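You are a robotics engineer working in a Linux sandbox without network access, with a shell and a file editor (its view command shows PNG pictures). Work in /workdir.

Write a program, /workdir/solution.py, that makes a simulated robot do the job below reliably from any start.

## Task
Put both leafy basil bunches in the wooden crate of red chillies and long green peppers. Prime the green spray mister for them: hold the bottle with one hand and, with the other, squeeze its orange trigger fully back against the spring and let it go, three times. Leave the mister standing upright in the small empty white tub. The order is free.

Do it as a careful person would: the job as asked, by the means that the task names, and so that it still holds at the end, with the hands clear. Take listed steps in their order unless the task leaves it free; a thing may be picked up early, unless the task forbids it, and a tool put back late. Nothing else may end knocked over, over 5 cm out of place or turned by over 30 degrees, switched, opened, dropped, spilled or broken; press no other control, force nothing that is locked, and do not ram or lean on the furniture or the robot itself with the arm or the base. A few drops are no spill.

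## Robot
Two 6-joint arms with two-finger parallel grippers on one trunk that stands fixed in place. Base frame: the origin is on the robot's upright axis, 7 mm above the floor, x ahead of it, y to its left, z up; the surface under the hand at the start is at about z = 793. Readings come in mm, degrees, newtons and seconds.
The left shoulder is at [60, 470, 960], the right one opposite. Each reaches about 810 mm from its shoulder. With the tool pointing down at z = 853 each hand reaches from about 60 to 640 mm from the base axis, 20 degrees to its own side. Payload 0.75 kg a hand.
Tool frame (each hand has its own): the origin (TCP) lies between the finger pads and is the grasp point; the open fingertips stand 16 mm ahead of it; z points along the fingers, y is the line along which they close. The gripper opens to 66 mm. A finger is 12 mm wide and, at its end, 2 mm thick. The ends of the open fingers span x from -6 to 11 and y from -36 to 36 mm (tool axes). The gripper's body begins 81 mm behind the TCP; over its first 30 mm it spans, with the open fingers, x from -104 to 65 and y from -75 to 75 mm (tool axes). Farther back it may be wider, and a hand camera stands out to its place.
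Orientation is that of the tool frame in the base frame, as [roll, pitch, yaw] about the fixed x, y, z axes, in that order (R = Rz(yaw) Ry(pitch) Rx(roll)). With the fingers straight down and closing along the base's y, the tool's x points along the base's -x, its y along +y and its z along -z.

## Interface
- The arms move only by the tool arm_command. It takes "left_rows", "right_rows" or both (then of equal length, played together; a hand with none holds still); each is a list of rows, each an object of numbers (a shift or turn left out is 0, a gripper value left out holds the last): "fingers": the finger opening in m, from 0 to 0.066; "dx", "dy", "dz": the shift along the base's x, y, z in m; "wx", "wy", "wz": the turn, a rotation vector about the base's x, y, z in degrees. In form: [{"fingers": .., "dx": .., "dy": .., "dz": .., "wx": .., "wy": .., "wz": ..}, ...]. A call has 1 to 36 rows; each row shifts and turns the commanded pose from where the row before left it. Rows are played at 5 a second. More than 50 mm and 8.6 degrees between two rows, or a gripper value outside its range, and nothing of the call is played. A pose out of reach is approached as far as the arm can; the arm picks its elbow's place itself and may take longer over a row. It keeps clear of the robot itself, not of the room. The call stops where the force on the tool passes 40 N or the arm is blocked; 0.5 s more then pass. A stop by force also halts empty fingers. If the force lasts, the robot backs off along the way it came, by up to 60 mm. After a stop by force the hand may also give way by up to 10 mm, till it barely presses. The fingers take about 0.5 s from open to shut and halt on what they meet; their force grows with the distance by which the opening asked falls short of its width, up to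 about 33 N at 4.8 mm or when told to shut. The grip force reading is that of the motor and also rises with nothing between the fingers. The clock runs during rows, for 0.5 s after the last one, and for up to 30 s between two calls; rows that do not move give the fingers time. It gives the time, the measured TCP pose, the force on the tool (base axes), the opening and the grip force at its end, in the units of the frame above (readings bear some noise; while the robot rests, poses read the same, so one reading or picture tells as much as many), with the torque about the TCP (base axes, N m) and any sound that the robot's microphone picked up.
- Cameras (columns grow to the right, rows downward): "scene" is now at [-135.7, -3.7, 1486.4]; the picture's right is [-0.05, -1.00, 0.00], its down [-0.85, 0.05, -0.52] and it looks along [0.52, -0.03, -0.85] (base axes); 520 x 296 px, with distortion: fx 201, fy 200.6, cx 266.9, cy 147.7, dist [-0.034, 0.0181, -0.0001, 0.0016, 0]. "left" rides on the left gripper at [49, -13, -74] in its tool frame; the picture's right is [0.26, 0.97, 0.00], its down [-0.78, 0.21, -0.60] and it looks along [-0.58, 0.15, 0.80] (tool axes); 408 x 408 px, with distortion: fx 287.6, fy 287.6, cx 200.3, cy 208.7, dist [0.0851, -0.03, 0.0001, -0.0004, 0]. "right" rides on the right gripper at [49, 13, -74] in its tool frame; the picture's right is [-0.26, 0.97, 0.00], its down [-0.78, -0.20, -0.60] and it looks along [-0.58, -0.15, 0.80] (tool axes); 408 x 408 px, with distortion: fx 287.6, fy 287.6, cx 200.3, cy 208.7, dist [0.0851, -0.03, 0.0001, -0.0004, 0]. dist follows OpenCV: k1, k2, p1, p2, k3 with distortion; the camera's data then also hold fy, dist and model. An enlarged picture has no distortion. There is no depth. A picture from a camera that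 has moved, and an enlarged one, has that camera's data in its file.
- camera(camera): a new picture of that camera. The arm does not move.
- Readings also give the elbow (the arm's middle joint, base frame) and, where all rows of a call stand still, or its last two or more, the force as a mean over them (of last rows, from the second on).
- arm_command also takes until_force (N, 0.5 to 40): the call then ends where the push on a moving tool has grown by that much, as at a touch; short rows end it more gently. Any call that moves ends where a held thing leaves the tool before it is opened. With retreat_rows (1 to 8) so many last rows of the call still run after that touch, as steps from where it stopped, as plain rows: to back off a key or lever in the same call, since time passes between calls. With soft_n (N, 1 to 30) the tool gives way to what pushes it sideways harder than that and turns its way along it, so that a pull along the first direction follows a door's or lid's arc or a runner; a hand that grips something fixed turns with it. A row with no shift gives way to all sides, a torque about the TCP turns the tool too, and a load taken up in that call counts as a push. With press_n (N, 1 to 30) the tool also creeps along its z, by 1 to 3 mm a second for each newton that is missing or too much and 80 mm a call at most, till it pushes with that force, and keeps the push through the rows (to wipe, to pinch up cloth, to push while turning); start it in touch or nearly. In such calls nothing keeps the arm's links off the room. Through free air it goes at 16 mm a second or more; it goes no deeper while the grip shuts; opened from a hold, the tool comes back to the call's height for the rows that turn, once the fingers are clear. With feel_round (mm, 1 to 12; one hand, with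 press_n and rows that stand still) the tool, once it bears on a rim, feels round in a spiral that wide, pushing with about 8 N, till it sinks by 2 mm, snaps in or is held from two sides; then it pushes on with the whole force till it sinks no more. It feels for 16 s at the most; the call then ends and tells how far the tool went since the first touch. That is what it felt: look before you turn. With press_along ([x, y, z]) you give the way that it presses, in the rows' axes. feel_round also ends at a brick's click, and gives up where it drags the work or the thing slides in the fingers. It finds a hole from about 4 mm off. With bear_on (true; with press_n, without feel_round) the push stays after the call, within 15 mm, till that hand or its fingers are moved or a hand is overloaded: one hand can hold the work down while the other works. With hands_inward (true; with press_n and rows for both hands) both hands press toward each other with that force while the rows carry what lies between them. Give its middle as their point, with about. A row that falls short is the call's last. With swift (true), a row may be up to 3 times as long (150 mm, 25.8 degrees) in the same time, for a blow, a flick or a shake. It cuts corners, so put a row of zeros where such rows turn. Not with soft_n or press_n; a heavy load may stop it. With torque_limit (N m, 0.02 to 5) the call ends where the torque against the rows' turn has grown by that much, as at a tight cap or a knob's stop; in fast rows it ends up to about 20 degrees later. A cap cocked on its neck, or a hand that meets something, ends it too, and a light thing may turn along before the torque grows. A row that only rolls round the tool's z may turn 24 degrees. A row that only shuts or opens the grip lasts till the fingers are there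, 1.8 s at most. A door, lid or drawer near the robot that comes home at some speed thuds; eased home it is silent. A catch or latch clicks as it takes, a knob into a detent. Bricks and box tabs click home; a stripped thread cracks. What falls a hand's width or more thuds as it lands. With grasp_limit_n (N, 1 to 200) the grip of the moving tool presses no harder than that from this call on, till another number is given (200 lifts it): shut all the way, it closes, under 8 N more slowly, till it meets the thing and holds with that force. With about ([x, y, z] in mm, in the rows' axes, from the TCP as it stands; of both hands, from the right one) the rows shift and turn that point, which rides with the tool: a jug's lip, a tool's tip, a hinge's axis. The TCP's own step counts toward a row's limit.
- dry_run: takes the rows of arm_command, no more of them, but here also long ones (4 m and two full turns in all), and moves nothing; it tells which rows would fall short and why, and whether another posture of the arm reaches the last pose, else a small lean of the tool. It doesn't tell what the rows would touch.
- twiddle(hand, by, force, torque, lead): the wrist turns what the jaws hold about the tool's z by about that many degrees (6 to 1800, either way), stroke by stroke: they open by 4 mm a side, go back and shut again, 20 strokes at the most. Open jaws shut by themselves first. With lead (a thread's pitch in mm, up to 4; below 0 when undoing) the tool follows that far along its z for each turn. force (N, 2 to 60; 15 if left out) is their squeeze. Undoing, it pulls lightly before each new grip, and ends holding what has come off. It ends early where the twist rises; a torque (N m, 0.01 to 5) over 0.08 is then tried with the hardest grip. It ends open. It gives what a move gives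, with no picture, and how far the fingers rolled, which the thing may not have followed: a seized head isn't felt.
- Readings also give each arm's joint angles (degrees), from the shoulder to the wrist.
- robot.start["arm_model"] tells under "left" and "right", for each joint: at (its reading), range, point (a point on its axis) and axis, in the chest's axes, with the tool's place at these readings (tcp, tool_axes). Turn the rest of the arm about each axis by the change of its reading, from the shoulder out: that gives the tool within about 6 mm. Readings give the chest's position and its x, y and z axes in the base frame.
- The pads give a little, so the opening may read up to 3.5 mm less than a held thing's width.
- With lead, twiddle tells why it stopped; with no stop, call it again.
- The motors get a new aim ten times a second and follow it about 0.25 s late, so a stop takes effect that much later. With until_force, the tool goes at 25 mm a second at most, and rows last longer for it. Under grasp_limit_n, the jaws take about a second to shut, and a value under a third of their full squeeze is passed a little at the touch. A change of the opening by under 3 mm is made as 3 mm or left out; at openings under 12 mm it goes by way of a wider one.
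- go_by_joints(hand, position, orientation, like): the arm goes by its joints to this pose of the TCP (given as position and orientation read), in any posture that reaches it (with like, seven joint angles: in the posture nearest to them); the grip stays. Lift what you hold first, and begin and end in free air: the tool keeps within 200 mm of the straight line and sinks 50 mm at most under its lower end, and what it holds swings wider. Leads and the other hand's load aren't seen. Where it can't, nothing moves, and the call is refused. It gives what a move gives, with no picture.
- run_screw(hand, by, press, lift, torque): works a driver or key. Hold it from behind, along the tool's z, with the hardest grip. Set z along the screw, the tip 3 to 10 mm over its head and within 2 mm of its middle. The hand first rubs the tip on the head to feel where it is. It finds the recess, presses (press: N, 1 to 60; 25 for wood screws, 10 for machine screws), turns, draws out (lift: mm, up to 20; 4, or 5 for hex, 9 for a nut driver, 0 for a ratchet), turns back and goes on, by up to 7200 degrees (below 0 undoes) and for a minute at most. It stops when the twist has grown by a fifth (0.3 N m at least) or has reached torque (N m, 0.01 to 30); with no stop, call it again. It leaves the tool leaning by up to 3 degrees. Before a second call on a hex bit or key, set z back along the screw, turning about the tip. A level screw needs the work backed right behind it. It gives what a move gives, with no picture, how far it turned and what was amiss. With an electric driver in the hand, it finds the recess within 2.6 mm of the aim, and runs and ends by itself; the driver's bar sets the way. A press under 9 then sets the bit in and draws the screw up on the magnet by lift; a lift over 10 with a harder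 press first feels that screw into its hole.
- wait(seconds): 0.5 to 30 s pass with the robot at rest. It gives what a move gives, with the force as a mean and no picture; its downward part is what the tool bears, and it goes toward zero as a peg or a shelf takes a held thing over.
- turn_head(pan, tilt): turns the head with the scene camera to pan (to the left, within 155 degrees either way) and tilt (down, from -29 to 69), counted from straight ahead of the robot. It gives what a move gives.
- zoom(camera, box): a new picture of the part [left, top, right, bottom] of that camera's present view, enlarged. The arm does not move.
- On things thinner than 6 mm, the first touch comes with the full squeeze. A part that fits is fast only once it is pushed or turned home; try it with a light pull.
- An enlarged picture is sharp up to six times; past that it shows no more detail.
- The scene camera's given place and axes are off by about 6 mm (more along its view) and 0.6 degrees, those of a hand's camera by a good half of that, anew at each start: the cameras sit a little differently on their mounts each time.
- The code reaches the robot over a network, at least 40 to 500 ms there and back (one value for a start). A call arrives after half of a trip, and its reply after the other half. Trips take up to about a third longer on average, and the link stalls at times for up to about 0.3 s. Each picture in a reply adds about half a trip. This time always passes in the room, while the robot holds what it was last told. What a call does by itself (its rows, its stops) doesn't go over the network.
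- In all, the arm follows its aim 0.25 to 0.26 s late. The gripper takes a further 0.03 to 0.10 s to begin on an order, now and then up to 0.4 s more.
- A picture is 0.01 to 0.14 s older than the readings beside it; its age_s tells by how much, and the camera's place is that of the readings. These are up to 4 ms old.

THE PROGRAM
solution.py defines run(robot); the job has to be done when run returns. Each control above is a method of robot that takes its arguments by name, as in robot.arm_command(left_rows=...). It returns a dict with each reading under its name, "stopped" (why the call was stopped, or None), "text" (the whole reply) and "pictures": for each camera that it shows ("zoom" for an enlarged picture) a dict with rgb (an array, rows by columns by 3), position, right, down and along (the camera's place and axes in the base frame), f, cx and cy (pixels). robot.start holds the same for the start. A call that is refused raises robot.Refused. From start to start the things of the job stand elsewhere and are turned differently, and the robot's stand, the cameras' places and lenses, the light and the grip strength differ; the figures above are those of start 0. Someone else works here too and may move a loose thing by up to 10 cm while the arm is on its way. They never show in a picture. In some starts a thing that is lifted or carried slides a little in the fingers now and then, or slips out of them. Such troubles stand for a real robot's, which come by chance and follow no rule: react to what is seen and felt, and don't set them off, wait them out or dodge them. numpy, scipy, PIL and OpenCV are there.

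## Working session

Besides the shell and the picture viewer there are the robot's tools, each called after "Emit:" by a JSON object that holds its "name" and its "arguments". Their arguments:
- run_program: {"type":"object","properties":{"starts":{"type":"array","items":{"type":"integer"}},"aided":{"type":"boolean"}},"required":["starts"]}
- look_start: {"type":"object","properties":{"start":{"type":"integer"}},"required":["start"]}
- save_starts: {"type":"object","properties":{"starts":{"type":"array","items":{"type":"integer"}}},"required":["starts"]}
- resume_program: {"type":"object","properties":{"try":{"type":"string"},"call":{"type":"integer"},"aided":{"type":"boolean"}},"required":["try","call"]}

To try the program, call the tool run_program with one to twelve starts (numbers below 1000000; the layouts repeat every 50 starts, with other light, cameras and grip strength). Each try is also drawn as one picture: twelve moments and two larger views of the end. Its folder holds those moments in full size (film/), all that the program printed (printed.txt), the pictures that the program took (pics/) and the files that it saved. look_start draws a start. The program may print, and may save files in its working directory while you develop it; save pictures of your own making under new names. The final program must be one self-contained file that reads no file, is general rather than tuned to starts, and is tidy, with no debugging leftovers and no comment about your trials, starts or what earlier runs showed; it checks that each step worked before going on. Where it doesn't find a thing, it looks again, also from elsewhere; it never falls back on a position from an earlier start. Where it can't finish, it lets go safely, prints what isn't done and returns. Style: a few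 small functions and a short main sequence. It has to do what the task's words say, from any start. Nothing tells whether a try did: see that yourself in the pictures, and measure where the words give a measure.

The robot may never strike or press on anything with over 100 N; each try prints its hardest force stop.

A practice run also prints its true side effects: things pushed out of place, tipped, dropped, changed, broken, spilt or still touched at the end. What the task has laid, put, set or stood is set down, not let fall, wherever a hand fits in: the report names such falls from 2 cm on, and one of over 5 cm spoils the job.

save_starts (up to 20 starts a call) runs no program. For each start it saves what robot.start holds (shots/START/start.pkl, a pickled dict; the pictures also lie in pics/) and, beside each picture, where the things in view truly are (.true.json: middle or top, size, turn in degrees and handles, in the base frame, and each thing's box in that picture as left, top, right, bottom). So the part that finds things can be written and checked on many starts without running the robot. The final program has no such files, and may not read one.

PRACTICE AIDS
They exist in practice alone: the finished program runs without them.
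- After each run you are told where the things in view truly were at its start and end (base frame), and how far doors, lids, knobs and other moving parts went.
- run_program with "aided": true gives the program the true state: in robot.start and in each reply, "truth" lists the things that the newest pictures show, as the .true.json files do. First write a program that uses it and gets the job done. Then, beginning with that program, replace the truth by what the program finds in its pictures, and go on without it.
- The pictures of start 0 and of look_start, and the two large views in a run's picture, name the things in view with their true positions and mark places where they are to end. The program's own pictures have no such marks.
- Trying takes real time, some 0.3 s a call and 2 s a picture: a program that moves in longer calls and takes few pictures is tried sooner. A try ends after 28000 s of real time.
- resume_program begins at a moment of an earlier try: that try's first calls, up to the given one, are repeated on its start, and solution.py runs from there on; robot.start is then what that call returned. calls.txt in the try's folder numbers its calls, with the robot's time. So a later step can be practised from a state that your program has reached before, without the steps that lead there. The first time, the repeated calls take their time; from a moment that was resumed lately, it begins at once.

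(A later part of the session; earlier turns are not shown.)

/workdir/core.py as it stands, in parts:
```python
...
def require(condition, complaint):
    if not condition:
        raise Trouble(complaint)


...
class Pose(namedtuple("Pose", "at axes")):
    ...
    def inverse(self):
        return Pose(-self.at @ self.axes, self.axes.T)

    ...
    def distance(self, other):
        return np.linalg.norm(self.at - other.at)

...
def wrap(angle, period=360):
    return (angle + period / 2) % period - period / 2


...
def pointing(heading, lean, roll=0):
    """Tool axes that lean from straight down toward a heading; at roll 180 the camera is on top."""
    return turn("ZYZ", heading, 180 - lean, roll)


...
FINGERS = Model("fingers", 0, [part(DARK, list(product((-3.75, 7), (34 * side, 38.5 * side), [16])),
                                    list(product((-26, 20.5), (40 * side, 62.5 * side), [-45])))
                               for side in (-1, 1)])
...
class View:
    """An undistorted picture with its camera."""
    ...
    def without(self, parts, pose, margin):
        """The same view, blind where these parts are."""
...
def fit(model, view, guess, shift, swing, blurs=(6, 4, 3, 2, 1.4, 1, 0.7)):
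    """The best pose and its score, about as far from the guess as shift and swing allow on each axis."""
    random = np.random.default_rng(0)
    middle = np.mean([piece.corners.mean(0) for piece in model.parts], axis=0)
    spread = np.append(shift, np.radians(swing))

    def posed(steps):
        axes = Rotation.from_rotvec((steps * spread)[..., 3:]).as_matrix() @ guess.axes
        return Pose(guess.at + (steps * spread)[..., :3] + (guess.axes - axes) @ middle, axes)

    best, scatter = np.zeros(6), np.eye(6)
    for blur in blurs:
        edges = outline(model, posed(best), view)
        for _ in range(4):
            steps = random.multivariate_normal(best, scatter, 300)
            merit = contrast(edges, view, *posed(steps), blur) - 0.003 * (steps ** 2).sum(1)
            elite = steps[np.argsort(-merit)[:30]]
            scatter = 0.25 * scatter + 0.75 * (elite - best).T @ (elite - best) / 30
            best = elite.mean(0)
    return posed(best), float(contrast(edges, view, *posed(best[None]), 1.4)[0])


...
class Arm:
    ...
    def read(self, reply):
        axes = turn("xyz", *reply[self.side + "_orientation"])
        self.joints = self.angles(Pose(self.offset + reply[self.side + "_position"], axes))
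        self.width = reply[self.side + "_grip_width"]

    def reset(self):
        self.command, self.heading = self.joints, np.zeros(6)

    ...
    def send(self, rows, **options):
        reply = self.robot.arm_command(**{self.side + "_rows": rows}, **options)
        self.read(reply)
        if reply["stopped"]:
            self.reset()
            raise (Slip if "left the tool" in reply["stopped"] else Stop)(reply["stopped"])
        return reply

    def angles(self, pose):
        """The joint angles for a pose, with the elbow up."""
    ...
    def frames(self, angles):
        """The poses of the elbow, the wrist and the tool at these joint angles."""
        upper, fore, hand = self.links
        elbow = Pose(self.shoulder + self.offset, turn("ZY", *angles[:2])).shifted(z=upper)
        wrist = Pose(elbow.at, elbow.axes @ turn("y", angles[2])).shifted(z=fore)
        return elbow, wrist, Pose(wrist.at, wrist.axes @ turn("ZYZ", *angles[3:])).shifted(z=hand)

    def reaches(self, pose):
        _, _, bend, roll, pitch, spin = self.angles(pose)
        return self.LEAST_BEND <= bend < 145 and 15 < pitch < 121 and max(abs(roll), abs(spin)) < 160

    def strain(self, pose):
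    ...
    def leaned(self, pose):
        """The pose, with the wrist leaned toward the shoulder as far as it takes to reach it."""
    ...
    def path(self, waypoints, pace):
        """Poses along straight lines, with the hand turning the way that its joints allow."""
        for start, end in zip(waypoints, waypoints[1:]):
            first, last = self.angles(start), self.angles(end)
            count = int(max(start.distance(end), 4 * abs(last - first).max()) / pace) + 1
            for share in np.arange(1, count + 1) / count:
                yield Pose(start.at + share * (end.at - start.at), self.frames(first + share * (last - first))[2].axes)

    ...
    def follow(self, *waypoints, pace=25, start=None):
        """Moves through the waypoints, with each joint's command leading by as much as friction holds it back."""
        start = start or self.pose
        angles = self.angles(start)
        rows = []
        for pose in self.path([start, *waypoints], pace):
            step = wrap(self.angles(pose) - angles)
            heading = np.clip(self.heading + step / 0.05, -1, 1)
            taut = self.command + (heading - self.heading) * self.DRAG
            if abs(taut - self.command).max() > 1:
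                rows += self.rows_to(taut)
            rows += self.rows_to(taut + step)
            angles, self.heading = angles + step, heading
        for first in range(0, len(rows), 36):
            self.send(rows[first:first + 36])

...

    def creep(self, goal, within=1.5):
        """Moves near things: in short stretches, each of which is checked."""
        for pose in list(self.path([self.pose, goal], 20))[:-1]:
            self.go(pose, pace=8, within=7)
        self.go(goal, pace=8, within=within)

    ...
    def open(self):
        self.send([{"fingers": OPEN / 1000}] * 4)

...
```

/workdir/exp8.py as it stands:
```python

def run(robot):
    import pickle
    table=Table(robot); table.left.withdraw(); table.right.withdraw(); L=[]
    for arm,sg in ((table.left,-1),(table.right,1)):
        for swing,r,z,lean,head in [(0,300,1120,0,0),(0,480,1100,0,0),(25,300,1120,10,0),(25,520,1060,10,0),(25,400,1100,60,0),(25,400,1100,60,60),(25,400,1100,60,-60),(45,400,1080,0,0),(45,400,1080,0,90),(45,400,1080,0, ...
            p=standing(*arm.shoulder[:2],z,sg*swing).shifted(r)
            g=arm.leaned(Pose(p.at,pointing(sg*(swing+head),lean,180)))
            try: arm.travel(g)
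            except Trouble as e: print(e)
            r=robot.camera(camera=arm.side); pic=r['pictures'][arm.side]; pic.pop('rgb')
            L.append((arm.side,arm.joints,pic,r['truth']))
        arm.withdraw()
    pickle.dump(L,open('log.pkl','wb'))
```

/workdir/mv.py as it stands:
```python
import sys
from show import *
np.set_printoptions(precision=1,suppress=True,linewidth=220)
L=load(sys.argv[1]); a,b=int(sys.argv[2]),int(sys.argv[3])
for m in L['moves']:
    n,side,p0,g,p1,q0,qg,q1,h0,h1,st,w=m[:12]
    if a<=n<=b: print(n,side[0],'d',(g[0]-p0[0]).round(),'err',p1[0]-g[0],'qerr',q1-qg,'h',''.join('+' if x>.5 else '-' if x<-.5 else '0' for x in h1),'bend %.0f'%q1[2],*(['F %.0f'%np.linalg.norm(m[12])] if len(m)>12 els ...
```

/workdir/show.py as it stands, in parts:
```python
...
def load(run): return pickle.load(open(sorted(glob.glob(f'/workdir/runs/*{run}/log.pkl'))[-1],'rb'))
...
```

Emit:
{"name": "run_program", "arguments": {"starts": [19,8], "aided": true}}

```text
start 19: the program crashed; ended at 210 s after 97 calls; force stops 1, the hardest at 40 N; side effects: ribbed tomato was pushed out of place; yellow tomato was pushed out of place; yellow tomato was pushed out of place; plum tomato was pushed out of place; orange tomato was pushed out of place; plum tomato was pushed out of place; picture: runs/016_start19/film.png
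truly, at the start (base frame, mm): basil bunch middle [308.0, -20.0, 827.0], turned 0.0 degrees; chilli crate middle [359.0, 230.0, 832.0], turned -90.0 degrees; basil bunch middle [288.0, -178.0, 819.0], turned 16.0 degrees; water mister middle [264.0, -301.0, 903.0], turned 65.0 degrees; water mister trigger middle [251.0, -329.0, 971.0], turned to -0.0 degrees (shut 0.0, open 20.0); small serving tub top [450.0, -170.0, 794.0], turned -90.0 degrees; red chilli middle [363.0, 123.0, 819.0], turned -175.0 degrees; yellow oxheart tomato middle [514.0, 101.0, 929.0], turned -78.0 degrees; red chilli middle [346.0, 132.0, 806.0], turned -169.0 degrees; red chilli middle [338.0, 150.0, 803.0], turned -177.0 degrees; pink beef tomato middle [441.0, 8.0, 827.0], turned -81.0 degrees; red chilli middle [280.0, 159.0, 803.0], turned 108.0 degrees; red chilli middle [264.0, 157.0, 801.0], turned 99.0 degrees; red chilli middle [408.0, 107.0, 804.0], turned 173.0 degrees; red chilli middle [363.0, 161.0, 819.0], turned -169.0 degrees; red chilli middle [420.0, 142.0, 841.0], turned -151.0 degrees
truly, at the end (base frame, mm): basil bunch middle [308.0, -20.0, 827.0], turned 0.0 degrees; chilli crate middle [364.0, 235.0, 832.0], turned -91.0 degrees; basil bunch middle [288.0, -178.0, 819.0], turned 16.0 degrees; water mister middle [264.0, -301.0, 903.0], turned 65.0 degrees; water mister trigger middle [251.0, -329.0, 971.0], turned to -0.0 degrees (shut 0.0, open 20.0); small serving tub top [450.0, -170.0, 794.0], turned -90.0 degrees; long green pepper middle [329.0, 251.0, 842.0], turned 83.0 degrees; red chilli middle [342.0, 156.0, 802.0], turned -178.0 degrees; long green pepper middle [287.0, 298.0, 856.0], turned -112.0 degrees; long green pepper middle [336.0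, 289.0, 864.0], turned 96.0 degrees; long green pepper middle [362.0, 257.0, 857.0], turned 94.0 degrees; long green pepper middle [311.0, 293.0, 848.0], turned -101.0 degrees; red chilli middle [367.0, 166.0, 819.0], turned -170.0 degrees; long green pepper middle [288.0, 265.0, 814.0], turned 85.0 degrees; long green pepper middle [352.0, 261.0, 842.0], turned 85.0 degrees; long green pepper middle [277.0, 323.0, 849.0], turned -100.0 degrees
truly, parts that move: water mister trigger turns from 0 (shut) to 20 (open) degrees: -0 at the start, -0 to -0 on the way, -0 at the end
the left arm did not get to its place
the left arm did not get to its place
the left arm did not get to its place
the left arm did not get to its place
stopped in row 7 (left hand): the arm was blocked; the commanded pose is now the measured one
the left arm did not get to its place
the left arm did not get to its place
the left arm did not get to its place
the left arm did not get to its place
Traceback (most recent call last):
  File "solution.py", line 912, in run
    arm.withdraw()
    ~~~~~~~~~~~~^^
  File "solution.py", line 537, in withdraw
    self.travel(self.rest)
    ~~~~~~~~~~~^^^^^^^^^^^
  File "solution.py", line 500, in travel
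    self.go(goal, within=10)
    ~~~~~~~^^^^^^^^^^^^^^^^^
  File "solution.py", line 488, in go
    require(self.pose.distance(goal) < within + 8, f"the {self.side} arm did not get to its place")
    ~~~~~~~^^^^^^^^^^^^^^^^^^^^^^^^^^^^^^^^^^^^^^^^^^^^^^^^^^^^^^^^^^^^^^^^^^^^^^^^^^^^^^^^^^^^^^^^
  File "solution.py", line 37, in require
    raise Trouble(complaint)
<run_path>.Trouble: the left arm did not get to its place

start 8: the program crashed; ended at 230 s after 100 calls; force stops 2, the hardest at 44 N; side effects: yellow tomato was pushed out of place; yellow tomato was pushed out of place; orange tomato was pushed out of place; picture: runs/016_start8/film.png
truly, at the start (base frame, mm): basil bunch middle [325.0, 114.0, 844.0], turned 3.0 degrees; chilli crate middle [365.0, 366.0, 849.0], turned -87.0 degrees; basil bunch middle [346.0, -20.0, 836.0], turned -2.0 degrees; water mister middle [293.0, -184.0, 920.0], turned 103.0 degrees; water mister trigger middle [299.0, -214.0, 988.0], turned to -0.0 degrees (shut 0.0, open 20.0); small serving tub top [445.0, -145.0, 811.0], turned 31.0 degrees; red chilli middle [374.0, 259.0, 836.0], turned -172.0 degrees; red chilli middle [348.0, 285.0, 820.0], turned -175.0 degrees; red chilli middle [289.0, 291.0, 821.0], turned 111.0 degrees; pink beef tomato middle [457.0, 148.0, 844.0], turned -78.0 degrees; yellow oxheart tomato middle [525.0, 245.0, 946.0], turned -75.0 degrees; red chilli middle [372.0, 297.0, 836.0], turned -166.0 degrees; small serving tub middle [445.0, -145.0, 835.0], turned 31.0 degrees; yellow oxheart tomato middle [554.0, 159.0, 932.0], turned -73.0 degrees; red chilli middle [430.0, 281.0, 858.0], turned -148.0 degrees; red chilli middle [405.0, 292.0, 823.0], turned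 171.0 degrees
truly, at the end (base frame, mm): basil bunch middle [339.0, 156.0, 844.0], turned -1.0 degrees; chilli crate middle [333.0, 355.0, 849.0], turned -91.0 degrees; basil bunch middle [346.0, -20.0, 836.0], turned -2.0 degrees; water mister middle [293.0, -184.0, 920.0], turned 103.0 degrees; water mister trigger middle [299.0, -214.0, 988.0], turned to -0.0 degrees (shut 0.0, open 20.0); small serving tub top [445.0, -145.0, 811.0], turned 31.0 degrees; red chilli middle [333.0, 244.0, 831.0], turned -180.0 degrees; long green pepper middle [294.0, 358.0, 856.0], turned 77.0 degrees; red chilli middle [334.0, 281.0, 833.0], turned -170.0 degrees; long green pepper middle [259.0, 383.0, 828.0], turned 88.0 degrees; red chilli middle [367.0, 270.0, 823.0], turned 166.0 degrees; long green pepper middle [333.0, 359.0, 867.0], turned 91.0 degrees; long green pepper middle [303.0, 395.0, 876.0], turned 92.0 degrees; long green pepper middle [320.0, 369.0, 855.0], turned 77.0 degrees; red chilli middle [352.0, 313.0, 835.0], turned 179.0 degrees; long green pepper middle [283.0, 410.0, 861.0], turned -103.0 degrees
truly, parts that move: water mister trigger turns from 0 (shut) to 20 (open) degrees: -0 at the start, -0 to -0 on the way, -0 at the end
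the left arm did not get to its place
the left arm did not get to its place
the left arm did not get to its place
the left arm did not get to its place
the left arm did not get to its place
the left arm did not get to its place
the left arm did not get to its place
the left arm did not get to its place
Traceback (most recent call last):
  File "solution.py", line 912, in run
    arm.withdraw()
    ~~~~~~~~~~~~^^
  File "solution.py", line 535, in withdraw
    self.creep(self.leaned(self.pose.shifted(z=-60)), within=7)
    ~~~~~~~~~~^^^^^^^^^^^^^^^^^^^^^^^^^^^^^^^^^^^^^^^^^^^^^^^^^
  File "solution.py", line 493, in creep
    self.go(pose, pace=8, within=7)
    ~~~~~~~^^^^^^^^^^^^^^^^^^^^^^^^
  File "solution.py", line 488, in go
    require(self.pose.distance(goal) < within + 8, f"the {self.side} arm did not get to its place")
    ~~~~~~~^^^^^^^^^^^^^^^^^^^^^^^^^^^^^^^^^^^^^^^^^^^^^^^^^^^^^^^^^^^^^^^^^^^^^^^^^^^^^^^^^^^^^^^^
  File "solution.py", line 37, in require
    raise Trouble(complaint)
<run_path>.Trouble: the left arm did not get to its place
```

```bash
cd /workdir && python3 - <<'E'
import pickle,collections
L=pickle.load(open('runs/016_start19/log.pkl','rb'))
print([len(x[3]) for x in L]); print(L[3][3][3]); print(collections.Counter(t['name'] for x in L for t in x[3]).most_common(14))
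E
```

```text
Traceback (most recent call last):
  File "<stdin>", line 2, in <module>
FileNotFoundError: [Errno 2] No such file or directory: 'runs/016_start19/log.pkl'
```

```bash
cd /workdir && python3 - <<'E'
import pickle,glob
from core import *
print(pickle.load(open('shots/0/start.pkl','rb'))['arm_model']['left']['range'])
D=[];E=[]
for f in glob.glob('runs/013_*/log.pkl'):
    L=pickle.load(open(f,'rb'))
    for side in ('left','right'):
        M=[m for m in L['moves'] if m[1]==side and m[0]<29]
        D+=[wrap(np.array(m[14])-m[7]) for m in M]
    E+=[(np.linalg.norm(m[3][0]-m[4][0]),f[9:-8],m[0],m[1],int(m[7][2])) for m in L['moves'] if m[9].any()]
print(np.abs(D).max(0).round(1), np.percentile(np.abs(D),90,axis=0).round(1))
print([(int(e[0]),*e[1:]) for e in sorted(E)[::-1][:25]])
E
python3 mv.py 013_start19 905 928 | cut -c1-150 | tail -14; python3 mv.py 013_start24 91 99 | cut -c1-150
```

```text
[[-175.0, 175.0], [-104.0, 70.0], [0.0, 0.0], [2.0, 178.0], [-175.0, 175.0], [-105.0, 126.0], [-175.0, 175.0]]
[2.  3.6 3.3 1.7 3.5 1.6] [1.5 2.3 2.5 1.5 2.5 1.1]
[(767, 'start19', 922, 'left', 58), (760, 'start19', 926, 'left', 35), (708, 'start19', 928, 'left', 54), (698, 'start19', 924, 'left', 40), (611, 'start19', 921, 'left', 0), (44, 'start24', 122, 'left', 72), (26, 'start19', 775, 'right', 31), (25, 'start19', 916, 'left', 52), (25, 'start19', 915, 'left', 52), (25, 'start19', 914, 'left', 52), (25, 'start19', 913, 'left', 52), (22, 'start19', 752, 'right', 31), (22, 'start19', 703, 'right', 34), (21, 'start19', 848, 'left', 33), (21, 'start11', 158, 'left', 82), (21, 'start19', 727, 'right', 33), (21, 'start10', 194, 'left', 82), (21, 'start8', 142, 'left', 87), (20, 'start9', 46, 'left', 28), (20, 'start9', 164, 'left', 87), (19, 'start19', 820, 'left',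 29), (19, 'start19', 543, 'right', 46), (19, 'start19', 498, 'right', 46), (19, 'start19', 565, 'right', 45), (18, 'start8', 177, 'left', 85)]
912 l d [-1. -1. -9.] err [0.6 1.5 5.8] qerr [ 0.  -0.9  0.6  0.2  0.1 -0.4] h 0+---+ bend 53 F 12
913 l d [  1.  -4. -25.] err [-0.7  4.1 25.3] qerr [-0.  -3.   0.7  0.   2.  -0.2] h 0+---+ bend 53 F 9
914 l d [  1.  -4. -25.] err [-0.7  4.1 25.3] qerr [-0.  -3.   0.7  0.   2.  -0.2] h ++---+ bend 53 F 8
915 l d [  1.  -4. -25.] err [-0.7  4.1 25.3] qerr [-0.  -3.   0.7  0.   2.  -0.2] h ++---+ bend 53 F 7
916 l d [  1.  -4. -25.] err [-0.7  4.1 25.3] qerr [-0.  -3.   0.7  0.   2.  -0.2] h ++---+ bend 53 F 8
917 l d [-1.  3. 20.] err [ 1.6 -7.2  2. ] qerr [ 0.   2.  -4.1 -0.   2.6  0.3] h ----++ bend 48 F 8
918 l d [-2.  7. -2.] err [-1.2  1.3 -4.6] qerr [-0.1  0.5 -0.1 -0.   0.4 -0.2] h --+0-- bend 52 F 26
919 l d [-0.  1. 24.] err [ 0.7 -5.  -0.3] qerr [ 0.   1.2 -2.1 -0.1  0.9  0.4] h ---0++ bend 50 F 9
920 l d [-2.  8. 20.] err [ 1.2 -1.5 -3. ] qerr [ 0.1  1.1 -1.4 -0.1  1.   0.3] h --+++- bend 49 F 9
921 l d [ 78. 570. 249.] err [ -71.7 -605.8  -41.8] qerr [ -86.9   73.4  -86.4    2.7  -13.3 -128.7] h ++--++ bend 0 F 10
922 l d [ 72. 606.  42.] err [-345.2 -616.8 -298.6] qerr [-109.6   69.6  -27.4  -12.   -68.4 -136. ] h ++--++ bend 59 F 5
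924 l d [345. 617. 299.] err [-291.2 -582.1 -253.3] qerr [-103.3   73.   -46.3  -13.3  -30.2 -142.6] h ++-+++ bend 40 F 19
926 l d [291. 582. 253.] err [-353.5 -605.2 -294.8] qerr [-107.3   80.4  -50.9  -19.2  -37.6 -142.5] h ++-+++ bend 35 F 31
928 l d [353. 605. 295.] err [-280.2 -574.5 -306.3] qerr [-109.8   70.7  -32.1    8.9  -45.5 -160.4] h ++-+++ bend 54 F 9
91 l d [  9. -24. -20.] err [-2.5  0.5 -1. ] qerr [-0.1 -0.3  0.6 -0.1 -0.3 -0.5] h -+---- bend 73 F 15
92 l d [ 2. -1.  1.] err [ 1.1 -1.   0.4] qerr [-0.1  0.1 -0.2  0.2 -0.1  0.1] h ++-+++ bend 72 F 15
93 l d [ -0.   0. -15.] err [-0.2  0.9  0.7] qerr [ 0.  -0.  -0.1  0.   0.4 -0.1] h +++0-0 bend 74 F 6
94 l d [ -0.  -1. -16.] err [-0.5  0.2  0.6] qerr [ 0.  -0.4  0.6 -0.1 -0.7 -0.1] h 0++--+ bend 76 F 8
95 l d [  0.   0. -16.] err [ 1.3 -1.1  3.4] qerr [ 0.  -0.4 -0.1  0.1 -0.1 -0. ] h +++0-+ bend 76 F 12
96 l d [ -2.   1. -19.] err [ 4.4 -1.7 12.9] qerr [ 0.2 -1.1 -0.9  0.2  1.  -0. ] h +++--+ bend 76 F 22
97 l d [ -4.   2. -13.] err [ 5.2 -2.6 10.5] qerr [ 0.1 -1.  -0.5  0.4 -0.1 -0.4] h -++--+ bend 76 F 36
98 l d [ -5.   3. -10.] err [ 5.6 -2.3 11.4] qerr [ 0.1 -1.3 -0.2  0.5 -0.5 -0.3] h 000000 bend 77 F 4
99 l d [ -6.   2. -11.] err [ 5.5 -2.  11.9] qerr [ 0.1 -1.3 -0.3  0.5 -0.3 -0.1] h -++-++ bend 77 F 18
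```

```bash
cd /workdir && python3 - <<'E'
import pickle,glob
from core import *
np.set_printoptions(precision=0,suppress=True,linewidth=200)
L=pickle.load(open('runs/013_start19/log.pkl','rb'))
for m in L['moves']:
    if m[0]>=909: print(m[0],'at',m[4][0],'q',m[7],'cmd',np.array(m[14]))
E
cat > peek2.py <<'E'
def run(robot):
    print(robot.start['text'][:900])
    print(robot.dry_run(left_rows=[{'dz':-0.03}])['text'][:400])
E
cp peek2.py solution.py
```

```text
909 at [201. -58. 868.] q [ -79.   53.   52.    3.   67. -125.] cmd [ -79.   52.   52.    9.   66. -124.]
910 at [203. -58. 868.] q [ -79.   53.   52.    2.   67. -124.] cmd [ -79.   53.   51.    9.   66. -124.]
911 at [205. -59. 857.] q [ -79.   54.   53.    2.   65. -125.] cmd [ -79.   56.   52.    9.   64. -124.]
912 at [205. -59. 854.] q [ -79.   54.   53.    2.   65. -125.] cmd [ -79.   57.   51.    9.   64. -124.]
913 at [205. -59. 854.] q [ -79.   54.   53.    2.   65. -125.] cmd [ -79.   60.   50.    9.   62. -123.]
914 at [205. -59. 854.] q [ -79.   54.   53.    2.   65. -125.] cmd [ -79.   63.   49.    8.   60. -123.]
915 at [205. -59. 854.] q [ -79.   54.   53.    2.   65. -125.] cmd [ -79.   66.   49.    8.   58. -123.]
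916 at [205. -59. 854.] q [ -79.   54.   53.    2.   65. -125.] cmd [ -79.   69.   48.    8.   56. -123.]
917 at [206. -64. 876.] q [ -79.   54.   48.    2.   70. -124.] cmd [ -79.   65.   48.    8.   58. -123.]
918 at [203. -55. 869.] q [ -79.   53.   52.    2.   68. -125.] cmd [ -79.   63.   53.    8.   55. -123.]
919 at [203. -59. 893.] q [ -79.   52.   50.    2.   70. -124.] cmd [ -79.   61.   51.    9.   58. -123.]
920 at [202. -53. 911.] q [ -79.   50.   49.    2.   73. -124.] cmd [ -79.   58.   53.    9.   60. -123.]
921 at [ 208.  -89. 1118.] q [ -79.   56.    0.    3.   97. -121.] cmd [ 8. -7. 89.  6. 97.  9.]
922 at [-65. -99. 861.] q [-102.   53.   59.  -12.   42. -128.] cmd [ 95. -80. 176.   3. 110. 137.]
924 at [-11. -65. 907.] q [ -96.   56.   40.  -13.   80. -135.] cmd [ 204. -150.  203.   16.  179.  273.]
926 at [-73. -88. 865.] q [-100.   63.   35.  -19.   73. -135.] cmd [ 307. -223.  250.   29.  209.  416.]
928 at [ -0. -57. 854.] q [-102.   54.   54.    9.   65. -153.] cmd [ 415. -303.  300.   48.  246.  558.]
```

Emit:
{"name": "resume_program", "arguments": {"try": "013_start19", "call": 914}}

```text
start 19: the program ran to its end; ended at 1726 s after 1 calls; force stops 0; side effects: basil is still touched; basil was dropped, not set down; basil bunch was let fall 10 cm into its place; picture: runs/017_start19/film.png
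truly, at the start (base frame, mm): basil bunch middle [308.0, -20.0, 827.0], turned 0.0 degrees; chilli crate middle [359.0, 230.0, 832.0], turned -90.0 degrees; basil bunch middle [288.0, -178.0, 819.0], turned 16.0 degrees; water mister middle [264.0, -301.0, 903.0], turned 65.0 degrees; water mister trigger middle [251.0, -329.0, 971.0], turned to -0.0 degrees (shut 0.0, open 20.0); small serving tub top [450.0, -170.0, 794.0], turned -90.0 degrees; red chilli middle [363.0, 123.0, 819.0], turned -175.0 degrees; yellow oxheart tomato middle [514.0, 101.0, 929.0], turned -78.0 degrees; red chilli middle [346.0, 132.0, 806.0], turned -169.0 degrees; red chilli middle [338.0, 150.0, 803.0], turned -177.0 degrees; pink beef tomato middle [441.0, 8.0, 827.0], turned -81.0 degrees; red chilli middle [280.0, 159.0, 803.0], turned 108.0 degrees; red chilli middle [264.0, 157.0, 801.0], turned 99.0 degrees; red chilli middle [408.0, 107.0, 804.0], turned 173.0 degrees; red chilli middle [363.0, 161.0, 819.0], turned -169.0 degrees; red chilli middle [420.0, 142.0, 841.0], turned -151.0 degrees
truly, at the end (base frame, mm): basil bunch middle [425.0, 166.0, 874.0], turned 62.0 degrees; chilli crate middle [359.0, 230.0, 832.0], turned -90.0 degrees; basil bunch middle [203.0, -73.0, 819.0], turned 92.0 degrees; water mister middle [264.0, -301.0, 903.0], turned 65.0 degrees; water mister trigger middle [251.0, -329.0, 971.0], turned to -0.0 degrees (shut 0.0, open 20.0); small serving tub top [453.0, -170.0, 794.0], turned -91.0 degrees; red chilli middle [264.0, 157.0, 801.0], turned 99.0 degrees; red chilli middle [280.0, 159.0, 803.0], turned 108.0 degrees; red chilli middle [346.0, 131.0, 805.0], turned -171.0 degrees; red chilli middle [338.0, 149.0, 802.0], turned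 -177.0 degrees; pink beef tomato middle [441.0, 8.0, 827.0], turned -81.0 degrees; red chilli middle [360.0, 123.0, 819.0], turned -178.0 degrees; red chilli middle [407.0, 105.0, 804.0], turned 170.0 degrees; small serving tub middle [453.0, -170.0, 818.0], turned -91.0 degrees; red chilli middle [416.0, 125.0, 804.0], turned 170.0 degrees; red chilli middle [396.0, 154.0, 806.0], turned 167.0 degrees
truly, parts that move: water mister trigger turns from 0 (shut) to 20 (open) degrees: -0 at the start, -0 to -0 on the way, -0 at the end
time_s: 1725.4
left_position: [195.8, -81.0, 855.2]
left_orientation: [-167.8, 2.3, -138.1]
left_ft_force: [-2.1, 7.8, 2.6]
left_ft_torque: [0.08, -0.05, 0.03]
left_grip_width: 65.9
left_finger_force: 0.0
left_joint angles: [79.0, 43.0, 0.0, 64.2, -9.1, 63.7, 124.0]
left_elbow: [107.0, 227.1, 1139.0]
left hand out of reach, approached as far as the arm can: row 1 (row 1: the arm would meet the robot's body; short by 6.0 mm and 0.0 degrees)
right_position: [272.8, -528.7, 1167.5]
right_orientation: [179.6, 1.7, 178.8]
right_ft_force: [2.4, 0.2, 2.4]
right_ft_torque: [0.1, 0.15, 0.0]
right_grip_width: 65.9
right_finger_force: 0.0
right_joint angles: [-16.1, -23.4, 0.0, 92.3, 0.8, 109.6, -14.7]
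right_elbow: [-2.0, -451.9, 1259.0]
left joints allow a turn about the tool's z of: [300.0, -50.0]
chest position: [-0.0, 0.3, 960.0]
chest axes: [[1.0, 0.0, 0.0], [0.0, 1.0, 0.0], [0.0, 0.0, 1.0]]
h
left hand would fall short: row 1 (row 1: the arm would meet the robot's body; short by 30.0 mm and 0.0 degrees; no clear posture reaches the last pose from here)
```

```bash
cd /workdir && python3 - <<'E'
s=open('core.py').read()
s=s.replace('''        self.read(reply)
        if reply["stopped"]:
            self.reset()
            raise (Slip if "left the tool" in reply["stopped"] else Stop)(reply["stopped"])
        return reply
''','''        self.read(reply)
        if reply["stopped"] or "out of reach" in reply["text"]:
            self.reset()
            reason = reply["stopped"] or f"the {self.side} arm fell short"
            raise (Slip if "left the tool" in reason else Stop)(reason)
        return reply
''')
s=s.replace('''    def reaches(self, pose):
        _, _, bend, roll, pitch, spin = self.angles(pose)
        return self.LEAST_BEND <= bend < 145 and 15 < pitch < 121 and max(abs(roll), abs(spin)) < 160
''','''    def reaches(self, pose, leeway=0):
        _, lift, bend, roll, pitch, spin = self.angles(pose)
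        return min(78 - lift, bend - self.LEAST_BEND, 145 - bend, pitch - 15, 121 - pitch,
                   160 - abs(roll), 160 - abs(spin)) >= -leeway
''')
s=s.replace('''        rows = []
        for pose in self.path([start, *waypoints], pace):
''','''        require(all(self.reaches(pose, 12) for pose in waypoints), f"the {self.side} arm does not reach")
        self.command, rows = self.joints + np.clip(self.command - self.joints, -5, 5), []
        for pose in self.path([start, *waypoints], pace):
''')
old=s[s.index('        for _ in range(4):\n            try:\n                self.follow(goal'):s.index('    def creep(')]
s=s.replace(old,'''        left_over = [np.inf]
        while left_over[-1] > within and len(left_over) < 5:
            try:
                self.follow(goal, pace=pace)
            except Stop:
                if pace == self.SLOWEST:
                    raise
                pace, left_over = self.SLOWEST, [np.inf]
            left_over.append(self.pose.distance(goal))
            require(left_over[-1] < max(0.7 * left_over[-2], within + 6), f"the {self.side} arm is held back")

''')
open('core.py','w').write(s)
s=open('exp8.py').read()
s=s.replace("g=arm.leaned(Pose(p.at,pointing(sg*(swing+head),lean,180)))","""gs=[g for g in (arm.leaned(Pose(p.at,pointing(sg*(swing+head),lean,roll))) for roll in (180,0)) if arm.reaches(g)]
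            if not gs: continue
            g=gs[0]""")
open('exp8.py','w').write(s)
E
cat core.py exp8.py > solution.py; python3 - <<'E'
import pickle
from core import *
class R: start=pickle.load(open('shots/0/start.pkl','rb'))
a=Arm(R,'left'); print(a.joints, a.angles(Pose(np.array([360,470,1120.]),pointing(0,0,180))),a.angles(Pose(np.array([360,470,1120.]),pointing(0,0,0))), a.angles(Pose(np.array([560,470,1120.]),pointing(0,60,180))))
E
```

```text
[-61.81569126  38.11877397  40.82982739  -0.11096719 101.90472255
 -61.73471915] [ 1.90922284e-02  9.32684315e-01  7.86874066e+01  0.00000000e+00
  1.00379909e+02 -1.79980908e+02] [ 1.90922284e-02  9.32684315e-01  7.86874066e+01 -3.10601043e-18
  1.00379909e+02  1.90922284e-02] [ 1.75143618e-02  5.70452731e+00  9.27918448e+01 -4.13789649e-02
  2.15036342e+01 -1.79952744e+02]
```

Emit:
{"name": "run_program", "arguments": {"starts": [19,8], "aided": true}}

```text
start 19: the program ran to its end; ended at 211 s after 90 calls; force stops 0; side effects: none; picture: runs/018_start19/film.png
truly, at the start (base frame, mm): basil bunch middle [308.0, -20.0, 827.0], turned 0.0 degrees; chilli crate middle [359.0, 230.0, 832.0], turned -90.0 degrees; basil bunch middle [288.0, -178.0, 819.0], turned 16.0 degrees; water mister middle [264.0, -301.0, 903.0], turned 65.0 degrees; water mister trigger middle [251.0, -329.0, 971.0], turned to -0.0 degrees (shut 0.0, open 20.0); small serving tub top [450.0, -170.0, 794.0], turned -90.0 degrees; red chilli middle [363.0, 123.0, 819.0], turned -175.0 degrees; yellow oxheart tomato middle [514.0, 101.0, 929.0], turned -78.0 degrees; red chilli middle [346.0, 132.0, 806.0], turned -169.0 degrees; red chilli middle [338.0, 150.0, 803.0], turned -177.0 degrees; pink beef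 tomato middle [441.0, 8.0, 827.0], turned -81.0 degrees; red chilli middle [280.0, 159.0, 803.0], turned 108.0 degrees; red chilli middle [264.0, 157.0, 801.0], turned 99.0 degrees; red chilli middle [408.0, 107.0, 804.0], turned 173.0 degrees; red chilli middle [363.0, 161.0, 819.0], turned -169.0 degrees; red chilli middle [420.0, 142.0, 841.0], turned -151.0 degrees
truly, at the end (base frame, mm): basil bunch middle [308.0, -20.0, 827.0], turned 0.0 degrees; chilli crate middle [359.0, 230.0, 832.0], turned -90.0 degrees; basil bunch middle [288.0, -178.0, 819.0], turned 16.0 degrees; water mister middle [264.0, -301.0, 903.0], turned 65.0 degrees; water mister trigger middle [251.0, -329.0, 971.0], turned to -0.0 degrees (shut 0.0, open 20.0); small serving tub top [450.0, -170.0, 794.0], turned -90.0 degrees; long green pepper middle [270.0, 315.0, 849.0], turned -99.0 degrees; long green pepper middle [279.0, 291.0, 859.0], turned -109.0 degrees; long green pepper middle [326.0, 287.0, 865.0], turned 94.0 degrees; long green pepper middle [358.0, 359.0, 827.0], turned -1.0 degrees; orange tomato middle [531.0, 395.0, 900.0], turned -78.0 degrees; long green pepper middle [302.0, 288.0, 850.0], turned -98.0 degrees; long green pepper middle [374.0, 382.0, 804.0], turned -15.0 degrees; long green pepper middle [296.0, 298.0, 834.0], turned -106.0 degrees; long green pepper middle [359.0, 260.0, 861.0], turned 99.0 degrees; long green pepper middle [367.0, 266.0, 844.0], turned -95.0 degrees
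truly, parts that move: water mister trigger turns from 0 (shut) to 20 (open) degrees: -0 at the start, -0 to -0 on the way, -0 at the end

start 8: the program ran to its end; ended at 195 s after 90 calls; force stops 0; side effects: none; picture: runs/018_start8/film.png
truly, at the start (base frame, mm): basil bunch middle [325.0, 114.0, 844.0], turned 3.0 degrees; chilli crate middle [365.0, 366.0, 849.0], turned -87.0 degrees; basil bunch middle [346.0, -20.0, 836.0], turned -2.0 degrees; water mister middle [293.0, -184.0, 920.0], turned 103.0 degrees; water mister trigger middle [299.0, -214.0, 988.0], turned to -0.0 degrees (shut 0.0, open 20.0); small serving tub top [445.0, -145.0, 811.0], turned 31.0 degrees; red chilli middle [374.0, 259.0, 836.0], turned -172.0 degrees; red chilli middle [348.0, 285.0, 820.0], turned -175.0 degrees; red chilli middle [289.0, 291.0, 821.0], turned 111.0 degrees; pink beef tomato middle [457.0, 148.0, 844.0], turned -78.0 degrees; yellow oxheart tomato middle [525.0, 245.0, 946.0], turned -75.0 degrees; red chilli middle [372.0, 297.0, 836.0], turned -166.0 degrees; small serving tub middle [445.0, -145.0, 835.0], turned 31.0 degrees; yellow oxheart tomato middle [554.0, 159.0, 932.0], turned -73.0 degrees; red chilli middle [430.0, 281.0, 858.0], turned -148.0 degrees; red chilli middle [405.0, 292.0, 823.0], turned 171.0 degrees
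truly, at the end (base frame, mm): basil bunch middle [325.0, 114.0, 844.0], turned 3.0 degrees; chilli crate middle [365.0, 366.0, 849.0], turned -87.0 degrees; basil bunch middle [346.0, -20.0, 836.0], turned -2.0 degrees; water mister middle [293.0, -184.0, 920.0], turned 103.0 degrees; water mister trigger middle [299.0, -214.0, 988.0], turned to -0.0 degrees (shut 0.0, open 20.0); small serving tub top [445.0, -145.0, 811.0], turned 31.0 degrees; long green pepper middle [329.0, 421.0, 882.0], turned 97.0 degrees; long green pepper middle [282.0, 423.0, 876.0], turned -106.0 degrees; long green pepper middle [272.0, 447.0, 867.0], turned -96.0 degrees; long green pepper middle [305.0, 421.0, 867.0], turned -96.0 degrees; long green pepper middle [364.0, 395.0, 878.0], turned 102.0 degrees; long green pepper middle [352.0, 396.0, 863.0], turned 90.0 degrees; long green pepper middle [357.0, 494.0, 844.0], turned 2.0 degrees; long green pepper middle [371.0, 402.0, 861.0], turned -92.0 degrees; long green pepper middle [327.0, 382.0, 859.0], turned 88.0 degrees; long green pepper middle [404.0, 396.0, 867.0], turned -123.0 degrees
truly, parts that move: water mister trigger turns from 0 (shut) to 20 (open) degrees: -0 at the start, -0 to -0 on the way, -0 at the end
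```

```bash
cd /workdir && python3 - <<'E'
import pickle,collections
L=pickle.load(open('runs/018_start19/log.pkl','rb'))
print([len(x[3]) for x in L]); print(L[3][3][3]); print(collections.Counter(t['name'] for x in L for t in x[3]).most_common(14))
E
```

```text
[16, 16, 16, 16, 16, 16, 16, 16, 16, 16, 16, 16, 16, 16, 16, 16, 16, 16, 16, 16, 16, 16, 16, 16, 16, 16]
{'name': 'water mister', 'centre': [264.0, -301.0, 903.0], 'size': [99.0, 52.0, 225.0], 'yaw': 65.0, 'tilt': 0, 'foot_top_z': [791.0, 1015.0]}
[('pickling cucumber', 87), ('long green pepper', 76), ('basil bunch', 52), ('small serving tub', 32), ('yellow oxheart tomato', 32), ('chilli crate', 26), ('water mister', 26), ('water mister trigger', 26), ('orange tomato', 25), ('red chilli', 20), ('yellow plum tomato', 8), ('pink beef tomato', 5), ('small tomato punnet', 1)]
```

```bash
cd /workdir && ls runs/018_start19/pics | head -12; ls runs/018_start19/pics | wc -l; python3 -c "
import cv2; print(cv2.__version__, hasattr(cv2,'SIFT_create'))"; nproc
```

```text
000_left.json
000_left.png
000_right.json
000_right.png
000_scene.json
000_scene.png
009_left.json
009_left.png
013_left.json
013_left.png
017_left.json
017_left.png
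58
4.12.0 True
2
```

```bash
cd /workdir && cat > ba.py <<'E'
import pickle,glob,sys
from core import *
from scipy.optimize import least_squares
np.set_printoptions(precision=1,suppress=True,linewidth=200)
class R: start=pickle.load(open('shots/0/start.pkl','rb'))
A={s:Arm(R,s) for s in('left','right')}
run=sys.argv[1]; L=pickle.load(open(f'runs/{run}/log.pkl','rb')); F=[f for f in sorted(glob.glob(f'runs/{run}/pics/*.png')) if '000_' not in f]
sift=cv2.SIFT_create(contrastThreshold=0.02); K=[]
for (side,q,pic,_),f in zip(L,F):
    v=View(dict(pic,rgb=cv2.imread(f)[...,::-1])); tool=A[side].frames(q)[2]; v=v.without(FINGERS.parts,tool,3)
    k,d=sift.detectAndCompute(cv2.cvtColor(v.rgb,cv2.COLOR_RGB2GRAY),v.usable)
    p=np.c_[[x.pt for x in k],np.ones(len(k))]@np.linalg.inv(v.lens).T
    K.append((p,d,tool.inverse()@Pose(v.eye,v.axes.T)))
M=[]
for i in range(len(K)):
    for j in range(i):
        m=[a for a,b in cv2.BFMatcher().knnMatch(K[i][1],K[j][1],k=2) if a.distance<0.75*b.distance]
        if len(m)<20: continue
        a=K[i][0][[x.queryIdx for x in m]]; b=K[j][0][[x.trainIdx for x in m]]
        E,ok=cv2.findEssentialMat(a[:,:2],b[:,:2],np.eye(3),cv2.RANSAC,.999,1/287); ok=ok.ravel()>0
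        if ok.sum()>=18: M.append((i,j,a[ok][::1+ok.sum()//40],b[ok][::1+ok.sum()//40]))
print(len(M),'pairs')
def tool(i,x):
    side,q=L[i][:2]; x=x.reshape(2,-1)[int(side=='right')]
    t=A[side].frames(q+x[:6])[2]; t0=A[side].frames(q)[2]
    return Pose(t.at+x[6:9]+(t0.at-t.at)*x[15],t.axes),x
def cam(i,x):
    t,x=tool(i,x); return t@K[i][2]@Pose(x[9:12],Rotation.from_rotvec(x[12:15],degrees=True).as_matrix())
def res(x):
    C=[cam(i,x) for i in range(len(K))]; r=[]
    for i,j,a,b in M:
        a=a@C[i].axes.T; b=b@C[j].axes.T; t=C[j].at-C[i].at; na=np.cross(t,a); nb=np.cross(t,b)
        r.append(287*(na*b).sum(1)/np.sqrt((na**2).sum(1)+(nb**2).sum(1)))
    return np.concatenate(r)
for name,sd,pin in [('wrist+base',[0,0,0,4,4,4,15,15,15],0),('6 joints',[4]*6+[0]*3,0),('all',[4]*6+[10]*3,0),('wrist, tcp pinned',[0,0,0,4,4,4,5,5,5],1),('wrist, free pin',[0,0,0,4,4,4,15,15,15],None)]:
    sd=np.tile(sd+[2.3]*3+[.3]*3+[1 if pin is None else 0],2); x0=np.tile([0]*15+[pin or 0],2); use=sd>0
    def full(u): x=x0.astype(float); x[use]+=u*sd[use]; return x
    u=np.zeros(use.sum())
    for fs in(5,1): u=least_squares(lambda u:np.append(res(full(u)),u),u,loss='soft_l1',f_scale=fs,max_nfev=30).x
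    x=full(u); print(name,'median px %.2f p80 %.2f'%tuple(np.percentile(abs(res(x)),(50,80)))); print(x.reshape(2,-1))
    if name=='all': print(np.array([tool(i,x)[0].at-A[L[i][0]].frames(L[i][1])[2].at for i in range(13)]).T.round(0))
E
python3 ba.py 018_start19 & python3 ba.py 018_start8 > o8.txt; wait; cat o8.txt
```

```text
64 pairs
wrist+base median px 16.17 p80 71.04
[[  0.    0.    0.   -6.3   5.5   2.5  14.4 -55.2  10.2 -30.3 166.3  92.8  26.4   4.6   0.1   0. ]
 [  0.    0.    0.   -7.7   5.9  -5.7 -14.4  55.2 -10.2  80.1 187.7 -15.2  17.3  -7.9  -0.1   0. ]]
6 joints median px 15.16 p80 64.74
[[  -0.9   33.7  -48.1  -18.9   35.5   -6.2    0.     0.     0.   -86.9   -3.5   22.9    2.5   11.9    6.6    0. ]
 [  18.     3.6    5.2  -10.4    0.1    9.7    0.     0.     0.   101.5  101.  -128.5   10.6   -1.6  -13.     0. ]]
all median px 18.51 p80 59.11
[[-23.4  82.6 -51.  -11.5  22.1   0.5   2.1 -62.2  -5.  -79.3 -15.   -9.6  -8.6  17.5   1.1   0. ]
 [ 35.9 -96.   84.8   6.   12.1   0.5  -2.1  62.3   5.    2.  145.4 -81.8  34.2  -5.7  -1.8   0. ]]
[[  77. -127.   -6. -228.  -29.  -14. -104. -161. -161. -159. -268. -194. -251.]
 [-262. -247. -288. -170. -309. -242. -242. -175. -174. -177.  -98. -144.   11.]
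 [-355. -487. -348. -511. -436. -378. -427. -432. -433. -430. -561. -424. -554.]]
wrist, tcp pinned median px 15.08 p80 72.74
[[  0.    0.    0.   -6.8   3.7   4.3  11.  -35.4  15.  -35.2 157.7 110.8  26.4   5.3   0.1   1. ]
 [  0.    0.    0.  -12.5   6.5  -5.3 -11.   35.4 -15.   81.2 164.7 -39.3  14.8  -7.7  -0.1   1. ]]
wrist, free pin median px 13.40 p80 74.17
[[  0.    0.    0.   -0.3   0.   -2.1  -5.8  24.3 -30.2 -13.2  37.7   5.1   7.1   2.4   0.3 -74.7]
 [  0.    0.    0.  -26.7 -13.7  -5.6   5.8 -24.3  30.2  15.1  85.6  11.9  16.   -5.2  -0.3   2.9]]
60 pairs
wrist+base median px 9.44 p80 41.45
[[   0.     0.     0.    -5.1   -3.7    1.1  158.5    4.6   43.1   36.8   52.2   10.2    9.6   -4.6   -2.6    0. ]
 [   0.     0.     0.   -28.2  -22.    11.  -159.    -4.6  -43.1   73.2    5.1   48.2    8.2   17.8    0.1    0. ]]
6 joints median px 8.55 p80 36.32
[[  1.1 -11.    2.8  -5.3  -4.2   5.4   0.    0.    0.   32.7  50.9  11.9   9.9  -1.5  -7.2   0. ]
 [ 23.2 -16.7  18.3 -30.8 -16.2  16.8   0.    0.    0.   92.7  22.  103.8   5.3  20.5   0.3   0. ]]
all median px 7.21 p80 35.83
[[  -1.9    1.4    0.8   -5.1   -4.    -0.7    0.8   18.7  392.6   37.5   53.6    9.3    9.6   -5.5   -1.6    0. ]
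 [  18.3  -46.7    2.2  -22.2  -14.7    4.9   -0.8  -18.7 -395.9    0.5   47.1   87.1   16.8    7.5    0.3    0. ]]
[[ 16.  15.   2.  -2.   0.  13.  -7. -12. -12. -12. -15. -24. -28.]
 [ -9. -15. -13. -18.  -0.   2.  -9. -13. -13. -13. -16.  -4.  -9.]
 [382. 378. 384. 379. 389. 393. 364. 380. 380. 380. 381. 376. 376.]]
wrist, tcp pinned median px 11.13 p80 43.24
[[   0.     0.     0.    -9.6   -4.3   -0.7  117.4  105.7  113.6   29.9   59.4    7.    10.2   -4.5   -0.8    1. ]
 [   0.     0.     0.   -19.3  -47.     0.7 -116.4 -105.7 -114.    43.2   30.7   -6.5   19.7   14.7    0.2    1. ]]
wrist, free pin median px 10.90 p80 41.57
[[   0.     0.     0.   -11.3   -5.9   -0.4  101.7   44.8  106.8   23.    54.    12.5   10.    -4.    -0.8    1.3]
 [   0.     0.     0.   -20.5  -35.9   -1.6 -102.   -44.8 -106.9   52.5   21.5  -22.3   13.3   14.9    0.2    0.3]]
```

```bash
cd /workdir && python3 - <<'E'
s=open('ba.py').read()
s=s.replace("        if len(m)<20: continue","        m=list({x.trainIdx:x for x in m}.values())\n        if len(m)<20: continue")
s=s.replace("for name,sd,pin in","""M0=M; M1=[]
for m in M0:
    M=[m]; e=np.median(abs(res(np.zeros(32))))
    if e<35: M1.append(m)
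M=M1; print(len(M),'kept')
for name,sd,pin in""")
s=s.replace("for fs in(5,1): u=least_squares(lambda u:np.append(res(full(u)),u),u,loss='soft_l1',f_scale=fs,max_nfev=30).x","""rob=lambda r,c: np.sign(r)*np.sqrt(np.log1p((r/c)**2))
    for fs in(15,4,1): u=least_squares(lambda u:np.append(rob(res(full(u)),fs),u),u,max_nfev=25).x""")
open('ba.py','w').write(s)
E
python3 ba.py 018_start19 & python3 ba.py 018_start8 > o8.txt; wait; cat o8.txt
```

```text
39 pairs
33 kept
wrist+base median px 0.33 p80 0.87
[[  0.    0.    0.   -7.1   1.6   1.2  10.9   6.6   3.2  -2.9  -1.4   3.   -0.6  -0.2  -0.1   0. ]
 [  0.    0.    0.   -0.7   0.7  -0.8 -10.9  -6.6  -3.2  -1.8   2.    3.2  -0.2   0.1   0.1   0. ]]
6 joints median px 0.29 p80 0.64
[[ 2.5  0.2 -0.1 -7.1  1.7  1.2  0.   0.   0.  -2.8 -1.7  3.  -0.7 -0.2 -0.1  0. ]
 [ 0.4  0.3  0.3 -0.7  0.7 -0.8  0.   0.   0.  -1.1  1.1  3.  -0.4  0.   0.   0. ]]
all median px 0.27 p80 0.64
[[ 2.3  0.1 -0.2 -7.1  1.7  1.2  1.   2.2  0.2 -3.  -1.5  3.1 -0.6 -0.2 -0.1  0. ]
 [ 0.4  0.2  0.1 -0.6  0.6 -0.8 -1.  -2.2 -0.2 -1.4  1.2  3.1 -0.3  0.1  0.1  0. ]]
[[ -4.  -4.  -9.  -5.   2.   7.  -8.  -9.  -8.  -9.  -4. -10.  -3.]
 [-10.  -2.  -7.   1.   9.   5.  16.  -1.  -1.  -1.   4.   6.   7.]
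 [  2.   2.   2.   1.  -3.  23. -19.   2.   3.   2.  -0.  -6.  -5.]]
wrist, tcp pinned median px 0.64 p80 2.35
[[  0.    0.    0.  -11.4   1.7   0.8   6.7   9.9   3.6  -8.4  -3.3   6.1  -0.7   0.6   0.6   1. ]
 [  0.    0.    0.   -0.9   0.8  -0.8  -6.7  -9.9  -3.6  -2.5   0.9   2.   -0.2   0.2   0.2   1. ]]
wrist, free pin median px 0.35 p80 0.85
[[  0.    0.    0.   -7.    1.6   1.3  11.1   8.5   4.   -2.5  -1.3   2.8  -0.6  -0.2  -0.1  -0.1]
 [  0.    0.    0.   -1.    0.8  -0.8 -11.1  -8.5  -4.   -2.9   0.9   1.6  -0.2   0.2   0.2   1.2]]
43 pairs
40 kept
wrist+base median px 0.23 p80 0.57
[[ 0.   0.   0.  -5.6 -0.7 -1.8  8.3  5.2  1.1  1.3  3.5 -0.   0.1 -0.1 -0.2  0. ]
 [ 0.   0.   0.  -3.   0.8 -0.1 -8.3 -5.2 -1.1  1.7  1.3  9.2 -0.2  0.  -0.   0. ]]
6 joints median px 0.21 p80 0.52
[[ 1.8  0.4 -0.  -5.7 -0.6 -1.8  0.   0.   0.   1.2  3.5  0.1  0.  -0.1 -0.1  0. ]
 [ 0.6  0.7 -0.2 -3.1  0.7 -0.2  0.   0.   0.   1.6  1.8  8.9 -0.2  0.  -0.   0. ]]
all median px 0.20 p80 0.51
[[ 1.5  0.3 -0.1 -5.7 -0.6 -1.8  0.8  2.  -1.4  1.2  3.5  0.   0.1 -0.1 -0.1  0. ]
 [ 0.6  0.8 -0.2 -3.1  0.7 -0.2 -0.8 -2.   1.4  1.4  1.7  8.9 -0.2  0.  -0.   0. ]]
[[  4.   4.  -1.   1.   5.  12.  -3.  -3.  -3.  -3.  -0.  -7.  -2.]
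 [-10.  -4. -10.  -5.   5.   4.   5.  -7.  -7.  -7.  -3.  -2.  -2.]
 [ -2.  -3.  -1.  -3.  -1.  14. -19.  -2.  -2.  -2.  -2.  -8.  -7.]]
wrist, tcp pinned median px 0.76 p80 3.01
[[ 0.   0.   0.  -7.1 -2.5 -1.4 -1.6 -0.1  7.8 -2.4  1.1 11.4  0.8  0.4  0.3  1. ]
 [ 0.   0.   0.  -3.6  1.4  0.   1.6  0.1 -7.8 -2.3  0.5  6.7 -0.3  0.2  0.2  1. ]]
wrist, free pin median px 0.23 p80 0.57
[[ 0.   0.   0.  -5.5 -0.7 -1.8  8.4  6.2  0.7  1.6  3.5 -0.6  0.1 -0.2 -0.2 -0.1]
 [ 0.   0.   0.  -3.1  0.7 -0.1 -8.4 -6.2 -0.7  1.4  1.4  9.  -0.1  0.  -0.   0.1]]
```

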